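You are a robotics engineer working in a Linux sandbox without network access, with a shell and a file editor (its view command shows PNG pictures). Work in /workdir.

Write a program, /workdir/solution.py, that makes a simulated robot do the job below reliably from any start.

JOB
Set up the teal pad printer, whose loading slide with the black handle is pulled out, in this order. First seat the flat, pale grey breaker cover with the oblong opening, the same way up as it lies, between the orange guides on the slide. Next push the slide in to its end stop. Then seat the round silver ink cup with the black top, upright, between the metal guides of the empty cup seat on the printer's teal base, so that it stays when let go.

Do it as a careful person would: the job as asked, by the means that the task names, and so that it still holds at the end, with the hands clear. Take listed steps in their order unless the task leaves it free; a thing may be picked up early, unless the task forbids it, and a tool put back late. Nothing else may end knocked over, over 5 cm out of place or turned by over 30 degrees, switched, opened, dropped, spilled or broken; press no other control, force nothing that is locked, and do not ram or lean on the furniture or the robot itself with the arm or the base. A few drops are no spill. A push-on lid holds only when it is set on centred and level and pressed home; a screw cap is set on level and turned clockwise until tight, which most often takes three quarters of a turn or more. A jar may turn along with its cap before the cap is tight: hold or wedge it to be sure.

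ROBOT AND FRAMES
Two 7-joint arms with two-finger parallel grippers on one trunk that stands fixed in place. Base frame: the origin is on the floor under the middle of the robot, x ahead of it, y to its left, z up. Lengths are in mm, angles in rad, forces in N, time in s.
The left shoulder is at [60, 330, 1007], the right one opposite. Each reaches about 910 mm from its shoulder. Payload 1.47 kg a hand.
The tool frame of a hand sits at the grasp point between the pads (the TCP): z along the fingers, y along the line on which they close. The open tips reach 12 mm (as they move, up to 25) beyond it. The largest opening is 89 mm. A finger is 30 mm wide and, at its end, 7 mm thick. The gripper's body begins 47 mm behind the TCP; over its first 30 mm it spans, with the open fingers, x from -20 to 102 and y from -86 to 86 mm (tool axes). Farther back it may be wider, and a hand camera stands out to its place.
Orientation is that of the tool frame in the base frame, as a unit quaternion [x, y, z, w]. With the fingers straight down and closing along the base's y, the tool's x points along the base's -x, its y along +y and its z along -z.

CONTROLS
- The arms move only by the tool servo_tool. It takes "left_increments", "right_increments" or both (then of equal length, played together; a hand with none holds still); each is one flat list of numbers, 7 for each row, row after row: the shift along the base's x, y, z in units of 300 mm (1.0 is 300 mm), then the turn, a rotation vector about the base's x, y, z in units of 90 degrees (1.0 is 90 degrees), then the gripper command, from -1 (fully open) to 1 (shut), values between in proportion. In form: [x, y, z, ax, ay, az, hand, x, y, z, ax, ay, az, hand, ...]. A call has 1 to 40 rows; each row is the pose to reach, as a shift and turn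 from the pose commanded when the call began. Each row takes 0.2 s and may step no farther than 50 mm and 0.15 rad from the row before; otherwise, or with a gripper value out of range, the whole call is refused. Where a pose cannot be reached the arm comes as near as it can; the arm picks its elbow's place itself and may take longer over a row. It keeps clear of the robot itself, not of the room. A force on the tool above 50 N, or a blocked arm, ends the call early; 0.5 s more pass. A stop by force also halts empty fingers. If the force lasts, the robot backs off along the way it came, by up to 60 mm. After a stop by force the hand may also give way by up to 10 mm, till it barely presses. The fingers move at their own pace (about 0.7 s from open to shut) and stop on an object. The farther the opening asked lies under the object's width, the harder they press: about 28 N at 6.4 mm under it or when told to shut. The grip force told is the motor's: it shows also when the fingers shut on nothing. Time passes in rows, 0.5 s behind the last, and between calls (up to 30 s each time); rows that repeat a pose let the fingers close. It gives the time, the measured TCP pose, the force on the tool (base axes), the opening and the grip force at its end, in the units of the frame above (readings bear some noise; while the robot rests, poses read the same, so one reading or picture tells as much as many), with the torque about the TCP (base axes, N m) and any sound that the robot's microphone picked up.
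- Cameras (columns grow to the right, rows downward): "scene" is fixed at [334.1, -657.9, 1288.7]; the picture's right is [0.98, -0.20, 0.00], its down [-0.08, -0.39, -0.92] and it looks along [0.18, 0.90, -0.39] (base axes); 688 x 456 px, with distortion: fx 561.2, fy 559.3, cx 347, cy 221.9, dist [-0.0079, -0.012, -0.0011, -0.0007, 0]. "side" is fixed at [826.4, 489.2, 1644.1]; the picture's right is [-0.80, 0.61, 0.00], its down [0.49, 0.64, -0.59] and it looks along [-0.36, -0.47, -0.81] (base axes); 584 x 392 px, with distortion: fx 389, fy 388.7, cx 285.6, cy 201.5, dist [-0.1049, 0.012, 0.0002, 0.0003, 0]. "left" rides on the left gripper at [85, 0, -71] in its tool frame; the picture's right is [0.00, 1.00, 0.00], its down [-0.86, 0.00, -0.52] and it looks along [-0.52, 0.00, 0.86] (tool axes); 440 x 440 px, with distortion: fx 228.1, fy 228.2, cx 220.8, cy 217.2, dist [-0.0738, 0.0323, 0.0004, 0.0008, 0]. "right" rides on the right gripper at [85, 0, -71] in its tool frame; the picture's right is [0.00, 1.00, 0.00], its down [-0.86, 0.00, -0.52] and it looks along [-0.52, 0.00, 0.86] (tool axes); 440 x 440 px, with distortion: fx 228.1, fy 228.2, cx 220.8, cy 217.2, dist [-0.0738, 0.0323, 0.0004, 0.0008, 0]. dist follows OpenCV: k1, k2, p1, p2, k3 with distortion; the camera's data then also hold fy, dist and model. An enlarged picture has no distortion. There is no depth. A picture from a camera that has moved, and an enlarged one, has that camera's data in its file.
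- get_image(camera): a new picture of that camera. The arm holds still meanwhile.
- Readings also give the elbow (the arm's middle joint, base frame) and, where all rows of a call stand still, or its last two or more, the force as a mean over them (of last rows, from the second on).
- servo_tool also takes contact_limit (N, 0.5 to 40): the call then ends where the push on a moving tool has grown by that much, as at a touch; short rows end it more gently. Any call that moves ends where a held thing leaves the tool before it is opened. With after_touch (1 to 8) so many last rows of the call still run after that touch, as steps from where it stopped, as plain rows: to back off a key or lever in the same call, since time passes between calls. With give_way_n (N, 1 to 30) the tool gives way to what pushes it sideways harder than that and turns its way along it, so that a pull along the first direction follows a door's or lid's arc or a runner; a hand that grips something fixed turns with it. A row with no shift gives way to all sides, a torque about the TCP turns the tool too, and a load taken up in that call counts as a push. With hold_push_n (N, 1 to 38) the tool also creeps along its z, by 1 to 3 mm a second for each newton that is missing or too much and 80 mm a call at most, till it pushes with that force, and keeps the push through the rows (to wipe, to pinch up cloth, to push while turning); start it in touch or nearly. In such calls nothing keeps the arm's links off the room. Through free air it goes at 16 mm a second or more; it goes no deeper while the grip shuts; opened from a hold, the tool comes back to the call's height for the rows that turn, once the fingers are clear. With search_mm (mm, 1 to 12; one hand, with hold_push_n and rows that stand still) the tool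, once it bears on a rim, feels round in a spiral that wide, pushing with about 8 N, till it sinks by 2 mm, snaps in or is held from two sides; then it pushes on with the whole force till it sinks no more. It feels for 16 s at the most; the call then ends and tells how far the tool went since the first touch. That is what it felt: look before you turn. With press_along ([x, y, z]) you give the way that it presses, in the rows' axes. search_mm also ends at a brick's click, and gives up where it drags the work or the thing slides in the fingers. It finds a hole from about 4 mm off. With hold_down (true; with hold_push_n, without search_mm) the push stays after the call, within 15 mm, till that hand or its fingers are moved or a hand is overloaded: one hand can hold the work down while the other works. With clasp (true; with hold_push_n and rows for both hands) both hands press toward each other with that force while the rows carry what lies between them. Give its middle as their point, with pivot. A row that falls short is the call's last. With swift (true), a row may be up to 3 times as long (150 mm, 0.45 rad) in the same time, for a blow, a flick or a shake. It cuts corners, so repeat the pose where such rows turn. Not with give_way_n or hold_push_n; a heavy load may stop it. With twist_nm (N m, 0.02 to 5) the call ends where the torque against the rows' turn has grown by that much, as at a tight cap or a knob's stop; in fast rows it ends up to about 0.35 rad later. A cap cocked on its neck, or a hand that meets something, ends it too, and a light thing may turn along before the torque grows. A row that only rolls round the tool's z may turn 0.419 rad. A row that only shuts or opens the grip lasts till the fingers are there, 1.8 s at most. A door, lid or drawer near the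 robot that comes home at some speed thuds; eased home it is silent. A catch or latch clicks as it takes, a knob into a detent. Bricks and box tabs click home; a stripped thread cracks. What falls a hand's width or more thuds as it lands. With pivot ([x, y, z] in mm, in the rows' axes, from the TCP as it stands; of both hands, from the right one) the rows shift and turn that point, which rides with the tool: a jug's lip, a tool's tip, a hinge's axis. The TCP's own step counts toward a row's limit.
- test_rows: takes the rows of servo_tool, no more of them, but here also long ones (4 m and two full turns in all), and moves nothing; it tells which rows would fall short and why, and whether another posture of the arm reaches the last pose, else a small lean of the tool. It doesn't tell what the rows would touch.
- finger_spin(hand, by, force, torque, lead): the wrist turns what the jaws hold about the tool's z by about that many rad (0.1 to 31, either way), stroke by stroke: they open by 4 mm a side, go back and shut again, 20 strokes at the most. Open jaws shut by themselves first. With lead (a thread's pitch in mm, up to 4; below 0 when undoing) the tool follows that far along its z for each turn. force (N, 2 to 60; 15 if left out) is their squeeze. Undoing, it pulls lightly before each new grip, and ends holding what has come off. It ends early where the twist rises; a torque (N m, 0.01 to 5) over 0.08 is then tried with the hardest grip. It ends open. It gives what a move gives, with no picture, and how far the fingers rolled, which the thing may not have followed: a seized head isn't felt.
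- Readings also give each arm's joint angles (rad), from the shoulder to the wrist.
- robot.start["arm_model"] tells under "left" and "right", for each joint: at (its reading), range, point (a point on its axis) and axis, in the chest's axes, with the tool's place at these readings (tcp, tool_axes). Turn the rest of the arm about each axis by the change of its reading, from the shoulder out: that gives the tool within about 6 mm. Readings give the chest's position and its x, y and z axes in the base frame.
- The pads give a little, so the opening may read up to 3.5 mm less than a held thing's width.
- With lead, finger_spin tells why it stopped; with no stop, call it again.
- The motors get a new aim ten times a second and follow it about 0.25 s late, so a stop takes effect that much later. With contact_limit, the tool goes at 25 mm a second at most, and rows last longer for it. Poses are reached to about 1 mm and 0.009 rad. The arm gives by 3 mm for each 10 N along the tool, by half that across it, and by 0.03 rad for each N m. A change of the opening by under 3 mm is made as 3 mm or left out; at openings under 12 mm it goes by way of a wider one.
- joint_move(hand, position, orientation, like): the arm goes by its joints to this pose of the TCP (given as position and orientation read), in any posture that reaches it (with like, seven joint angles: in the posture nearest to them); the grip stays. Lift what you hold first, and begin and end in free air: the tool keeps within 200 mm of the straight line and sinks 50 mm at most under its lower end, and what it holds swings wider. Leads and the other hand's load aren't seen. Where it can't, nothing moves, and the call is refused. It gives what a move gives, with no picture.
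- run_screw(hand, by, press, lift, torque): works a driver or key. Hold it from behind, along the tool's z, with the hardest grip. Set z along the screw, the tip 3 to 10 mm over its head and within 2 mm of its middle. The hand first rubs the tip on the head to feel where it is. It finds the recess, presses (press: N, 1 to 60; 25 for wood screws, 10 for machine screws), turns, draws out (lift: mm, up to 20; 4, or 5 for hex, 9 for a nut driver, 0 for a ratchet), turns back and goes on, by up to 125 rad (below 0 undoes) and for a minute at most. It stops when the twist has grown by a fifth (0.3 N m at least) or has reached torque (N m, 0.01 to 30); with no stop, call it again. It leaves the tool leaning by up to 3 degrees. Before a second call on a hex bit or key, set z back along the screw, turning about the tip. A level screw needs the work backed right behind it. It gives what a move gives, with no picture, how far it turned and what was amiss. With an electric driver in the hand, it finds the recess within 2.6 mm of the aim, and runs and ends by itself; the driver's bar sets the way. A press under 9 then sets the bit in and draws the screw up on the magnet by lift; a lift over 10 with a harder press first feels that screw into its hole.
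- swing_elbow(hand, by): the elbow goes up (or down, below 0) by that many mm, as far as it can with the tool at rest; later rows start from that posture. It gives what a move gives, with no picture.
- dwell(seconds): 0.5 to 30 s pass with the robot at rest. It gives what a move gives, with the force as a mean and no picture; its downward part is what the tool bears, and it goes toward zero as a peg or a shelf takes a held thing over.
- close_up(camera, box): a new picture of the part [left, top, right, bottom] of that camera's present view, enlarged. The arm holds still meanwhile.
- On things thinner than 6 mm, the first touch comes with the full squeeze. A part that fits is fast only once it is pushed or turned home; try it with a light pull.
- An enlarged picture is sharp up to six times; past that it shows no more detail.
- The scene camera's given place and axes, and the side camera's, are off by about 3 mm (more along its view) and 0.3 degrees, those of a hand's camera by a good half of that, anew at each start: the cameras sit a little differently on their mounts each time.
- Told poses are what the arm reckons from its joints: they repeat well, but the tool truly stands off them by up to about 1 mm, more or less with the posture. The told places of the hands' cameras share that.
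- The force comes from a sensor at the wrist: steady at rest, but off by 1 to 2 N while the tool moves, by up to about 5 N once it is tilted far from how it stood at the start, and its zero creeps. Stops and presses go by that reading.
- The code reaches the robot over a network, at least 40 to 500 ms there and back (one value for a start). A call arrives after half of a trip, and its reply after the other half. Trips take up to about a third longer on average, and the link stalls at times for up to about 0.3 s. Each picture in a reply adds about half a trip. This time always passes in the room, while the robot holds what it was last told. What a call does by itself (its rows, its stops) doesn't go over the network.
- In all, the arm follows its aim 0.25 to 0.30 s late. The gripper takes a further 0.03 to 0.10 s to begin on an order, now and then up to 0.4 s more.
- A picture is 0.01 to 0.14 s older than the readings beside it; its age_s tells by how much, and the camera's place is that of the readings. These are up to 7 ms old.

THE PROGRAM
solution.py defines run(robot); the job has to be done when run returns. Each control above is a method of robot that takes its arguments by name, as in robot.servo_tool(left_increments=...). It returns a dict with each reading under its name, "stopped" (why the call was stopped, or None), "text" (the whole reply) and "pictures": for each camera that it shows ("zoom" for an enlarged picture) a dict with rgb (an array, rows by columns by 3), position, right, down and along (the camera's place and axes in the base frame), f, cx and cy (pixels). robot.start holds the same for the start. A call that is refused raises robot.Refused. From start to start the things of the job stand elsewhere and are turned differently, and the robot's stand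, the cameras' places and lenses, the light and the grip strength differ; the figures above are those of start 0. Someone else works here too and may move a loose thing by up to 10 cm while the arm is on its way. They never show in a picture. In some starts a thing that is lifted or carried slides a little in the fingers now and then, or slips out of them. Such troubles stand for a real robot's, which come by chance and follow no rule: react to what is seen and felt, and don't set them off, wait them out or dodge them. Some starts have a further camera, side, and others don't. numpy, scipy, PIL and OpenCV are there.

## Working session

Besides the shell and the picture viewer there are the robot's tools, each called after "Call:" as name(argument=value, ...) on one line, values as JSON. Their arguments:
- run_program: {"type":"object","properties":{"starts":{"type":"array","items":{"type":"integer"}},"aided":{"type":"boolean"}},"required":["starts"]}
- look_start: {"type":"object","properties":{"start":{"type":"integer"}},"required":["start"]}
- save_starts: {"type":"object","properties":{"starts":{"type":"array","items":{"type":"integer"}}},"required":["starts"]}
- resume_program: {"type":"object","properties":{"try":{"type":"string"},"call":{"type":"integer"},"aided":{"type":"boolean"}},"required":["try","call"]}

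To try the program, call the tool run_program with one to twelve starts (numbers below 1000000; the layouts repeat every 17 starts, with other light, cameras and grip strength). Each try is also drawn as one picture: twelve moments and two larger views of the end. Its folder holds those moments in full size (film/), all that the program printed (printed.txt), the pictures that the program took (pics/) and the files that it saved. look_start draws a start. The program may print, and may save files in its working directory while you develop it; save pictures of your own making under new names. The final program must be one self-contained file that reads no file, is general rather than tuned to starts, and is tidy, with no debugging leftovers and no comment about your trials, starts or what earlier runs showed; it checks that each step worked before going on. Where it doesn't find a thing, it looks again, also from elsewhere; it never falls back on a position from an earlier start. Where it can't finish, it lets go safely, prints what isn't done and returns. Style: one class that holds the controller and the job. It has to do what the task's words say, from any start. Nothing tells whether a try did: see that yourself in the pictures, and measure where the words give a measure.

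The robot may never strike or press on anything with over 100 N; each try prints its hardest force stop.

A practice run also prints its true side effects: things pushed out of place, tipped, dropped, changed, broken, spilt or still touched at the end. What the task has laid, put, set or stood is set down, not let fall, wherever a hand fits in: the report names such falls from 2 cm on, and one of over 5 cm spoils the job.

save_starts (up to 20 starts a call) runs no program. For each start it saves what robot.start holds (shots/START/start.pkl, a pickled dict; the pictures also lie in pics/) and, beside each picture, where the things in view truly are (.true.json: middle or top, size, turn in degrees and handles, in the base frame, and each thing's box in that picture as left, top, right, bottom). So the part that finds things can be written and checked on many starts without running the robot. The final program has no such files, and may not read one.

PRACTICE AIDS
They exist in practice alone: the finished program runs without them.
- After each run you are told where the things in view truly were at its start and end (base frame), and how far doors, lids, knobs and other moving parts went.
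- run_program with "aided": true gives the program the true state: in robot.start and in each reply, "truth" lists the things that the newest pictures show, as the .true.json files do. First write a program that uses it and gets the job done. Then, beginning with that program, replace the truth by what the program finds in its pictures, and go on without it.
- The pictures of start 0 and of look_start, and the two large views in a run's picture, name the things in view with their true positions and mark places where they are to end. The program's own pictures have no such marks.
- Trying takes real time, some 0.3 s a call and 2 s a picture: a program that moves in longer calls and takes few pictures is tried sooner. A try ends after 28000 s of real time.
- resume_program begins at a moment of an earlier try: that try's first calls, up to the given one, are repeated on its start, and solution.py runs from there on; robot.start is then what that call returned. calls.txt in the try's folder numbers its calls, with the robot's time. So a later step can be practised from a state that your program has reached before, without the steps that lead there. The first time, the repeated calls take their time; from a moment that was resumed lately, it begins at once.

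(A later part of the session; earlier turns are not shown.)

```bash
cd /workdir && ls && cat build.sh && wc -l src/*.py && cat src/a_geometry.py src/b_shapes.py
```

```text
base.txt
build.sh
cal.py
ed.py
geo.py
lay.py
lk.py
ll.sh
log.txt
mc.py
mc1.npy
mkres.py
mont.py
movers.py
ov.py
pics
pk.py
plan_t.py
runs
shots
solution.py
src
src_v1
start0
summ.py
t.py
t1.py
t10.py
t11.py
t2.py
t3.py
t4.py
t5.py
t6.py
t7.py
t8.py
t9.py
v
vt.py
#!/bin/bash
cd /workdir; cat src/[a-d]_*.py > solution.py
for x in "$@"; do cat src/z_$x.py >> solution.py; done
python3 -c "import solution" && wc -l solution.py
  148 src/a_geometry.py
  192 src/b_shapes.py
  142 src/c_vision.py
  622 src/d_job.py
   57 src/z_dev.py
   24 src/z_drop.py
   19 src/z_exp.py
   13 src/z_resume.py
 1217 total
"""Set up the pad printer: seat the cover, push the slide in, seat the ink cup.

Lengths are in mm and angles in degrees.  A pose is a 4 x 4 matrix.  The printer's
frame lies midway between the orange guides of the pulled-out slide, on the slide's
top, with x pointing into the printer.  A loose thing's frame lies in the middle of
its underside.
"""
from collections import Counter, deque
from contextlib import suppress
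from functools import partial
from itertools import cycle, islice, product
from operator import itemgetter

import cv2
import numpy as np
from numpy.linalg import inv, norm
from scipy.ndimage import map_coordinates, maximum_filter
from scipy.sparse.csgraph import dijkstra
from scipy.spatial.transform import Rotation


# ---------------------------------------------------------------- geometry

TIPPED = 10     # a thing that leans by more than this is not upright


def frame(x=0.0, y=0.0, z=0.0, yaw=0.0):
    c, s = np.cos(np.radians(yaw)), np.sin(np.radians(yaw))
    return np.array([[c, -s, 0, x], [s, c, 0, y], [0, 0, 1, z], [0, 0, 0, 1]], float)


def rigid(position, rotation):
    pose = frame(*position)
    pose[:3, :3] = rotation.as_matrix()
    return pose


def turned(axis, angle):
    return rigid((0, 0, 0), Rotation.from_euler(axis, angle, degrees=True))


def hand_frame(x, y, z, facing, tilt):
    """A tool pose whose camera side heads to `facing`, its fingers tilted that way."""
    return rigid((x, y, z), Rotation.from_euler("ZYX", [facing, -tilt, 180], degrees=True))


def apply(pose, points):
    return np.asarray(points, float) @ np.swapaxes(pose[..., :3, :3], -1, -2) + (
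        pose[..., None, :3, 3] if pose.ndim > 2 else pose[:3, 3])


def turn_between(a, b):
    """The rotation vector (rad, base axes) that turns pose a into pose b."""
    return Rotation.from_matrix(b[:3, :3] @ a[:3, :3].T).as_rotvec()


def distance(a, b):
    return norm(a[:3, 3] - b[:3, 3])


def lean(pose):
    return np.degrees(np.arccos(np.clip(pose[2, 2], -1, 1)))


def yaw_of(pose):
    return np.degrees(np.arctan2(pose[1, 0], pose[0, 0]))


def facing_of(tool):
    return np.degrees(np.arctan2(tool[..., 0, 1], -tool[..., 1, 1]))


def level(pose):
    return frame(*pose[:3, 3], yaw_of(pose))


def wrap(angle):
    return (angle + 180) % 360 - 180


def rectangle(x0, x1, y0, y1):
    return np.array([(x0, y0), (x1, y0), (x1, y1), (x0, y1)], float)


def disc(radius, x=0.0, y=0.0):
    sides = max(8, int(radius * 1.5))
    angles = np.arange(sides) * 2 * np.pi / sides
    return radius / np.cos(np.pi / sides) * np.c_[np.cos(angles), np.sin(angles)] + (x, y)


def bracket(half_x, half_y, gap, wall, side):
    """A C-shaped guide round one end of a nest, open towards the nest's middle."""
    half = [(half_x, half_y), (half_x, gap), (half_x + wall, gap), (half_x + wall, half_y + wall)]
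    return side * np.array(half + [(-x, y) for x, y in half[::-1]], float)


def arc(radius, z, angles):
    return np.c_[radius * np.cos(angles), radius * np.sin(angles), np.full_like(angles, z)]


def trace(line):
    """Points about 4 mm apart along a chain of corners, and its direction at each."""
    sides = np.diff(line, axis=0)
    lengths = norm(sides, axis=1) + 1e-9
    counts = np.maximum(lengths // 4, 1).astype(int)
    side = np.repeat(np.arange(len(sides)), counts)
    part = (np.arange(len(side)) - (np.cumsum(counts) - counts)[side] + 0.5) / counts[side]
    return line[side] + part[:, None] * sides[side], (sides / lengths[:, None])[side]


def capsule(a, b, radius):
    """A chain of balls (x, y, z, radius) from a to b."""
    count = 1 + int(np.ceil(norm(np.subtract(b, a)) / max(radius, 7)))
    return np.linspace([*a, radius], [*b, radius], count)


def moved_balls(pose, balls):
    return np.c_[apply(pose, balls[:, :3]), balls[:, 3]]


def placed(pose, boxes):
    """Boxes (x0, x1, y0, y1, z0, z1) at a pose, each as (base-to-box pose, half size)."""
    spans = np.reshape(boxes, (-1, 3, 2))
    return [(inv(pose @ frame(*span.mean(1))), (span[:, 1] - span[:, 0]) / 2) for span in spans]


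def rising_over(pose, boxes):
    """The boxes that are in the way at this pose, leaving out what an upright thing rests on there."""
    return [(to_box, half) for to_box, half in boxes
            if lean(pose) > TIPPED or inv(to_box)[2, 3] + half[2] > pose[2, 3] + 4]


def gaps(poses, balls, boxes):
    """The least gap between the balls and each box, for each pose of the balls."""
    centres = apply(poses, balls[:, :3])
    least = []
    for to_box, half in boxes:
        outside = np.abs(apply(to_box, centres)) - half
        gap = norm(np.maximum(outside, 0), axis=-1) + np.minimum(outside.max(-1), 0)
        least.append((gap - balls[:, 3]).min(-1))
    return np.stack(least, -1)


def crowding(room):
    """The cost of having only these gaps to the boxes."""
    return (150 * np.exp(-np.maximum(room, -25) / 6)).sum(-1)


# ---------------------------------------------------------------- the robot

HANDS = ("left", "right")
SHOULDERS = {"left": np.array([60, 330, 1007]), "right": np.array([60, -330, 1007])}
OPEN = 89
PARKED = {"left": hand_frame(380, 360, 1130, 0, 25), "right": hand_frame(380, -360, 1130, 0, 25)}
PARKED_JOINTS = [0, -0.9, 0, 2.4, 0, 1.2, 0]
LOOKOUTS = (("left", hand_frame(420, 60, 1110, 0, 35)), ("right", PARKED["right"]), ("left", PARKED["left"]),
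            ("right", hand_frame(470, -170, 1080, 30, 30)), ("left", hand_frame(470, 260, 1080, -30, 30)))
# The linkage swings, so the fingertips and the knuckles move with the opening.
OPENINGS = (0, 30, 40, 60, 75, 89)
TIP_REACH = (24.4, 24.4, 23.8, 21.3, 17.6, 12.3)
KNUCKLE_Y = (53, 66, 70, 78, 83, 87)
KNUCKLE_Z = (-37, -45, -48, -55, -61, -67)


def tip_reach(opening):
    return np.interp(opening, OPENINGS, TIP_REACH)


def hand_balls(opening):
    """The hand as balls in the tool frame."""
    tip, jaw = tip_reach(opening), opening / 2
    knuckle = (0, np.interp(opening, OPENINGS, KNUCKLE_Y) - 11, np.interp(opening, OPENINGS, KNUCKLE_Z))
    half = np.vstack(
        [capsule((x, jaw + 3.5, tip - 3.5), (x, jaw + 3.5, tip - 36), 3.7) for x in (-12, 0, 12)]
        + [capsule((0, jaw + 5, tip - 15), (0, jaw + 5, tip - 42), 8.5),
           capsule((0, jaw + 5, tip - 42), knuckle, 11),
           capsule(knuckle, (0, 40, -100), 12),
           capsule((0, 0, -70), (0, 30, -70), 25),
           capsule((0, 18, -95), (0, 18, -150), 38)])
    return np.vstack([half, half * (1, -1, 1, 1),
                      capsule((-42, 0, -92), (-42, 0, -106), 19),
                      capsule((86, 0, -73), (86, 0, -73), 24),
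                      capsule((80, 0, -85), (37, 0, -125), 14),
                      capsule((0, 0, -170), (0, 0, -270), 50)])


# ---------------------------------------------------------------- the printer and its parts

BENCH = -56
STROKE = 130
ASIDE = 114     # so far the slide is pushed in to bare the bench under it
PUSH_AT, PULL_AT = (-177, 0, 27), (-95, 0, 31)     # the grasp point, with the shut fingers against the slide
PRINTER_BOXES = (
    (50, 290, -275, -95, -56, 212),     # control box with its lamps
    (18, 50, -158, -122, 10, 48),       # power switch
    (32, 50, -242, -214, 15, 43),       # print button
    (30, 50, -275, -95, -56, -44),      # feet
    (85, 400, -15, 85, 190, 430),       # head
    (90, 170, -4, 76, 119, 130),        # pad holder
    (102, 158, 8, 64, 80, 190),         # printing pad and its rod
    (30, 400, -85, 152, -56, -22),      # base
    (70, 305, 148, 264, -56, -6))       # block under the cup seat
SLIDE_BOXES = (
    (-108, 73, -83, 83, -12, 0),        # plate
    (-120, -108, -87, 87, -13, 24),     # front plate
    (-164, -120, -51, 51, 6, 18))       # handle
GUIDE_BOXES = ((-48.5, 48.5, 42, 76, 0, 8), (-48.5, 48.5, -76, -42, 0, 8))
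BENCH_BOX = (-200, 500, -900, 900, -200, BENCH)
# Room that the hands stay out of: the bench itself, and its back, where other work lies.
KEEP_OUT = ((-200, 500, -900, 900, -200, -66), (40, 500, 287, 900, -56, 35))

# Free places on the bench, beside the slide, where a thing can wait for a better grip.
WAITING_PLACES = [frame(-110, side * y, BENCH) for side in (-1, 1) for y in (190, 240, 300)]

# A shape is a list of upright prisms: (outline, bottom, top, channel, sign).  The bottom
# edge is looked for where the wall shows, else the top edge.  The sign tells whether the
# prism is higher or lower in that channel than what is round it (0: either).
PALE, WARM = 0, 1
GUIDES = [(bracket(40.8, 68.3, 42.7, 7.4, side), 1.3, 7.8, WARM, 1) for side in (1, -1)]
SEAT = [(rectangle(-60.2, 160.2, -50.2, 50.2), 0.3, 0.3, WARM, 1)] + [
    (bracket(36.2, 36.2, 22.3, 7.8, side), 7.5, 7.5, PALE, 0) for side in (1, -1)]
COVER_SHAPE = ([(rectangle(-37.5, 37.5, -65, 65), 0, 20, PALE, 1), (rectangle(-17, 17, -24, 24), 20, 21.5, PALE, -1)]
               + [(disc(5.75, x, y), 20, 20, PALE, -1) for x in (-23, 0, 23) for y in (-56, 56)]
               + [(disc(2.75, x, y), 20, 20, PALE, -1) for x in (-31, 31) for y in (-20, 20)])
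CUP_SHAPE = [(disc(30), 48, 48, PALE, 1), (disc(33), 0, np.nan, PALE, 1), (disc(15.8), 48, 56, PALE, -1)]
CUP_ON_ITS_SIDE = frame(-24, 0, 33) @ turned("y", 94)
CUP_ON_ITS_TOP = frame(z=56) @ turned("y", 180)
CUP_ON_ITS_RIM = frame(z=56.5) @ turned("y", 150.6)


def prism_edges(shape, eye, shaded):
    """A shape's edges as seen from above: rows of point, direction, way out, channel and sign.

    A pale thing that is shaded may be darker than what is round it.
    """
    rows = []
    for outline, bottom, top, channel, sign in shape:
        points, ways = trace(np.c_[outline, np.zeros(len(outline))][np.arange(-1, len(outline))])
        outward = np.cross(ways, (0, 0, 1))
        points[:, 2] = np.where(((eye - points) * outward).sum(1) > 0, bottom, top)
        rows.append(np.c_[points, ways, outward, np.full((len(points), 2), (channel, min(sign, not shaded)))])
    return np.vstack(rows)


def cup_edges(eye, shaded):
    """The cup's edges as seen from any side.  From low down, its outline and its bright flange show."""
    reach = norm(eye[:2])
    rise = (eye[2] - 48) / reach
    if rise > 0.6:
        return prism_edges(CUP_SHAPE, eye, shaded)
    towards, half = np.arctan2(eye[1], eye[0]), np.arccos(min(30 / reach, 0.9))
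    near, far = towards + np.linspace(-half, half, 22), towards - np.linspace(half, 2 * np.pi - half, 24)
    top = arc(30, 48, far if rise > 0 else near)
    lines = [(np.vstack([arc(30, 10, near[:1]), top, arc(30, 10, near[-1:])]), 24),
             (arc(33, 0, near if eye[2] > 0 else far), 24),
             (arc(33, 7.5 if rise > -1.4 else 0, near), -500)]
    rows = []
    for line, inside in lines:
        points, ways = trace(line)
        at_underside = points + (eye - points) * points[:, 2:] / (points[:, 2:] - eye[2])
        behind_flange = (eye[2] < 0) & (points[:, 2] > 8) & (norm(at_underside, axis=1) < 35)
        rows.append(np.c_[points, ways, points - (0, 0, inside), np.full((len(points), 2), (PALE, 1))][~behind_flange])
    return np.vstack(rows + [prism_edges(CUP_SHAPE[-1:], eye, shaded)] * int(rise > 0.25))


def cover_grip(along, tilt):
    """A grip across the cover, with the fingertips' lowest corner just over its underside."""
    tips = hand_frame(0, along, 3.5 + 15 * abs(np.sin(np.radians(tilt))), 90, tilt)
    return dict(pose=tips @ frame(z=-tip_reach(75)), opening=OPEN, width=75, cost=abs(along) / 3 + tilt ** 2 / 25)


def cover_hook(along, facing, tilt):
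    """No grip, but a corner of the shut fingertips dipped into the cover's opening, to draw it along."""
    corner = hand_frame(0, along, 14, facing, tilt)
    return dict(pose=corner @ frame(x=15, z=-tip_reach(0)), opening=0, width=0, cost=200)


def cup_grip(pose, width, cost):
    return dict(pose=pose, opening=width + 22, width=width, cost=cost)


def posture(shape, yaws, planes, size, poses, slack):
    """How to search for a thing: what it looks like, at which yaws, on which planes of what half size.

    Wherever that shows, the thing's edges are fitted from each of `poses`, with this slack.
    """
    return dict(shape=shape, yaws=yaws, planes=planes, size=size, poses=poses, slack=slack)


RESTING, TUMBLED = (20, 20, 5, 2, 2, 20), (20, 20, 15, 10, 10, 20)
LEVELS = [frame(z=z) for z in (BENCH, -20, 2)]
SLOPES = [frame(-50, 83 * side) @ turned("x", -angle * side) for side in (-1, 1) for angle in range(15, 80, 10)]

# A thing's first posture is the upright one; the others are how it may lie after a fall.
COVER = dict(
    name="breaker cover",
    edges=partial(prism_edges, COVER_SHAPE),
    postures=[posture(COVER_SHAPE, range(0, 180, 10), LEVELS, (350, 700), [frame()], RESTING),
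              posture(COVER_SHAPE, range(0, 180, 10), SLOPES, (180, 160), [frame()], TUMBLED)],
    spins=(0, 180),
    slabs=[(0, (-37.5, 37.5, -65, 65, 0, 20))],
    balls=np.vstack([capsule((x, -56, 10), (x, 56, 10), 10) for x in (-28.5, 0, 28.5)]),
    grips=([cover_grip(along, tilt) for along in (0, -16, 16, -34, 34, -52, 52) for tilt in (0, 15, 30, -15)]
           + [cover_grip(along, 55) for along in (-34, -52)]
           + [cover_hook(along, facing, tilt) for along, facing in ((-6, 0), (6, 0), (0, 90)) for tilt in (40, 55)]),
    sideways=[],
    nest=partial(prism_edges, GUIDES),
    nest_places=[frame(x) for x in np.linspace(0, STROKE, 10)],
    sights=(30, 0, 50),
    retreat=28)

CUP = dict(
    name="ink cup",
    edges=cup_edges,
    postures=[posture(CUP_SHAPE, [0], LEVELS, (350, 700), [frame()], RESTING),
              posture([(disc(29), 31, 31, PALE, 1)], [0], LEVELS[::2], (350, 700),
                      [frame(yaw=yaw) @ CUP_ON_ITS_SIDE for yaw in range(0, 360, 30)], TUMBLED),
              posture([(disc(33), 56, 56, PALE, 1)], [0], LEVELS[:1], (350, 700),
                      [CUP_ON_ITS_TOP] + [frame(yaw=yaw) @ CUP_ON_ITS_RIM for yaw in range(0, 360, 45)], TUMBLED)],
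    spins=range(0, 360, 15),
    slabs=[(yaw, (-29, 29, -15, 15, 0, 52)) for yaw in (0, 60, 120)],
    balls=np.vstack([np.c_[disc(25), np.full((37, 2), (z, 7))][::2] for z in (7, 24, 41)]),
    grips=([cup_grip(hand_frame(0, 0, 38, 0, tilt), 60, abs(tilt - 30)) for tilt in (30, 15, 45, 0)]
           # A cup on its side is stood up with a steep grip, or first moved clear by its two ends.
           + [cup_grip(hand_frame(x, 0, z, 0, tilt), 60, z + 12)
              for x, z, tilt in ((-6, 38, 55), (-6, 38, 68), (6, 38, -30), (10, 52, -30))]
           + [cup_grip(frame(-6, 0, 28) @ turned("y", 90) @ frame(yaw=yaw), 56, 80) for yaw in (90, -90)]
           # A cup on its top is first laid on its side.
           + [cup_grip(inv(CUP_ON_ITS_TOP) @ hand_frame(x, 0, 29, 0, tilt), 60, 50) for x, tilt in ((-10, 56), (-7, 65))]),
    sideways=[frame(yaw=yaw) @ CUP_ON_ITS_SIDE for yaw in (0, 90, -90)],
    nest=partial(prism_edges, SEAT),
    nest_places=[frame(140, 206, -6)],
    sights=(0, 30),
    retreat=62)


def thing_boxes(thing, pose):
    return [box for yaw, slab in thing["slabs"] for box in placed(pose @ frame(yaw=yaw), slab)]
```

```bash
cd /workdir && cat src/c_vision.py
```

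```text
# ---------------------------------------------------------------- vision

def channels(picture):
    red, green, blue = np.moveaxis(picture["rgb"].astype(np.float32), -1, 0)
    warm = red - (green + blue) / 2
    return np.stack([cv2.GaussianBlur(layer, (0, 0), 0.6) for layer in (red + warm / 2, warm)])


def project(view, points):
    """Pixel columns and rows of points; NaN where a point is not in the picture."""
    x, y, z = np.moveaxis((points - view["position"]) @ np.c_[view["right"], view["down"], view["along"]], -1, 0)
    z = np.where(z > 0.4 * np.hypot(x, y), z, np.nan)
    x, y = x / z, y / z
    k1, k2, p1, p2, k3 = view.get("dist", np.zeros(5))
    r2 = x * x + y * y
    radial = 1 + r2 * (k1 + r2 * (k2 + r2 * k3))
    column = view["cx"] - 0.5 + view["f"] * (x * radial + 2 * p1 * x * y + p2 * (r2 + 2 * x * x))
    row = view["cy"] - 0.5 + view.get("fy", view["f"]) * (y * radial + 2 * p2 * x * y + p1 * (r2 + 2 * y * y))
    rows, columns = view["rgb"].shape[:2]
    inside = (column > 2) & (column < columns - 3) & (row > 2) & (row < rows - 3)
    return np.where(inside[..., None], np.stack([column, row], -1), np.nan)


def hidden(view, points, boxes):
    """Which points the hands or the boxes hide from the camera."""
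    eye = view["position"]
    rays = points - eye
    length = norm(rays, axis=1, keepdims=True)
    centres, radii = view["balls"][:, :3] - eye, view["balls"][:, 3]
    along = rays / length @ centres.T
    passing = (centres ** 2).sum(1) - along ** 2
    blocked = ((passing < (radii + 1) ** 2) & (along > 2 * radii) & (along < length)).any(1)
    for to_box, half in boxes:
        origin = apply(to_box, eye)
        local = rays @ to_box[:3, :3].T + 1e-9
        ends = np.stack([(-half - origin) / local, (half - origin) / local])
        enter, leave = ends.min(0).max(1), ends.max(0).min(1)
        blocked |= (enter < leave) & (enter > 0) & (enter < 1 - 8 / length[:, 0])
    return blocked


def match_edges(view, samples, pose, span, boxes):
    """Look across each visible edge sample, `span` mm each way, for the picture's edge.

    Gives the samples' numbers, their misses (mm), how the misses change with the pose
    (shift and turn in its own axes), a pixel's size (mm), and whether an edge was there.
    """
    points = apply(pose, samples[:, :3])
    pixels = project(view, points)
    flow = np.stack([(project(view, points + 0.1 * axis) - pixels) / 0.1 for axis in pose[:3, :3].T], -1)
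    seen = np.flatnonzero(np.isfinite(flow).all((1, 2)) & ~hidden(view, points, boxes))
    pixels, flow = pixels[seen], flow[seen]
    local, ways, outward, channel, sign = np.hsplit(samples[seen], (3, 6, 9, 10))

    tangent = np.einsum("nij,nj->ni", flow, ways)
    across = tangent[:, ::-1] * (1, -1) / norm(tangent, axis=1, keepdims=True)
    gain = np.einsum("ni,nij->nj", across, flow)
    across *= np.sign((gain * outward).sum(1))[:, None]
    gain = np.einsum("ni,nij->nj", across, flow)
    pixel = 1 / norm(gain, axis=1)
    ticks = np.linspace(-1, 1, 33)
    offsets = ticks * (span / pixel + 1.5)[:, None]

    def sample(shift):
        at = pixels[:, None] + (offsets + shift)[..., None] * across[:, None]
        layer = np.broadcast_to(channel, offsets.shape)
        return map_coordinates(view["layers"], [layer, at[..., 1], at[..., 0]], order=1, mode="nearest")

    step = sample(-1) - sample(1)
    step = np.where(sign == 0, np.abs(step), step * sign)
    peak = (step[:, 1:-1] >= step[:, :-2]) & (step[:, 1:-1] > step[:, 2:])
    best = 1 + np.argmax(peak * step[:, 1:-1] * (1 - 0.5 * ticks[1:-1] ** 2), axis=1)
    each = np.arange(len(seen))
    before, top, after = (step[each, best + k] for k in (-1, 0, 1))
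    fraction = np.clip((before - after) / np.minimum(2 * (before - 2 * top + after), -1e-6), -1, 1)
    miss = (offsets[each, best] + fraction * (offsets[:, 1] - offsets[:, 0])) * pixel
    unit = gain * pixel[:, None]
    return seen, miss, np.c_[unit, np.cross(local, unit)], pixel, peak[each, best - 1] & (top > 9)


def fit(view, edges, guess, slack, boxes=(), span=8, share=0.3):
    """Fit a thing's edges to those in the picture, starting from a guess.

    `slack` is how far the guess may be off: mm along, and degrees about, the base's axes.
    Gives the pose and a score: how much of the edges in view was found, of which there
    must be at least the given share.  The score is None where too little is in view.
    """
    axes = np.kron(np.eye(2), guess[:3, :3])
    stiffness = axes.T @ np.diag(1 / np.r_[slack[:3], np.radians(slack[3:])] ** 2) @ axes
    change, pose = np.zeros(6), guess
    for reach in (span, span, span / 2, span / 4, 1, 0.5):
        samples = edges(apply(inv(pose), view["position"]), shaded=lean(guess) > 70)
        seen, miss, slope, pixel, found = match_edges(view, samples, pose, reach, boxes)
        if len(seen) < 0.6 * share * len(samples):
            return guess, None if pose is guess else 0.0
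        noise = np.hypot(0.4 * pixel, 0.3)
        step = np.zeros(6)
        for width in (1, 0.5, 0.25, 0.25):
            weight = found / (1 + ((miss - slope @ step) / np.hypot(noise, width * reach)) ** 2) ** 2
            weight *= 0.25 / noise ** 2
            step = np.linalg.solve(slope.T @ (weight[:, None] * slope) + stiffness,
                                   slope.T @ (weight * miss) - stiffness @ change)
        change += step
        pose = guess @ rigid(change[:3], Rotation.from_rotvec(change[3:]))
    good = found & (np.abs(miss - slope @ step) < 2 * noise)
    signs = samples[:, -1]
    return pose, np.mean([good[signs[seen] == sign].sum()
                          / max((signs[seen] == sign).sum(), share * (signs == sign).sum())
                          for sign in set(signs)])


def candidates(view, shape, yaws, planes, size, count=8):
    """Poses on these planes at which the picture, laid flat at the shape's top, is most like the shape."""
    cell = 2.5
    x, y = np.meshgrid(*(np.arange(-extent, extent, cell) for extent in size))
    half = int(max(norm(outline, axis=1).max() for outline, *_ in shape) / cell) + 4
    stencils = []
    for yaw in yaws:
        paint = np.zeros((2 * half + 1,) * 2, np.float32)
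        for outline, *_, sign in shape:
            corners = outline @ frame(yaw=yaw)[:2, :2].T / cell + half
            cv2.fillPoly(paint, [np.int32(np.round(corners * 16))], float(sign > 0), shift=4)
        mask = cv2.dilate(paint, np.ones((7, 7)))
        paint = cv2.GaussianBlur(paint, (0, 0), 1)
        paint = (paint - paint[mask > 0].mean()) * mask
        stencils.append((yaw, paint / norm(paint), mask / mask.sum(), mask.sum()))
    found = []
    for plane in planes:
        pixels = project(view, apply(plane, np.dstack([x, y, np.full_like(x, shape[0][2])])))
        pixels = np.nan_to_num(pixels, nan=-10).astype(np.float32)
        flat = cv2.GaussianBlur(cv2.remap(view["layers"][shape[0][3]], pixels, None, cv2.INTER_LINEAR), (0, 0), 0.8)
        likeness = []
        for _, paint, mask, area in stencils:
            spread = cv2.filter2D(flat ** 2, -1, mask) - cv2.filter2D(flat, -1, mask) ** 2
            likeness.append(cv2.filter2D(flat, -1, paint) / np.sqrt(area * (np.maximum(spread, 0) + 200)))
        best = np.max(likeness, 0)
        for row, column in np.argwhere((best == maximum_filter(best, 11)) & (best > 0.25)):
            yaw = yaws[np.argmax([layer[row, column] for layer in likeness])]
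            found.append((best[row, column], plane @ frame(x[row, column], y[row, column], 0, yaw)))
    return [pose for _, pose in sorted(found, key=lambda item: -item[0])[:count]]
```

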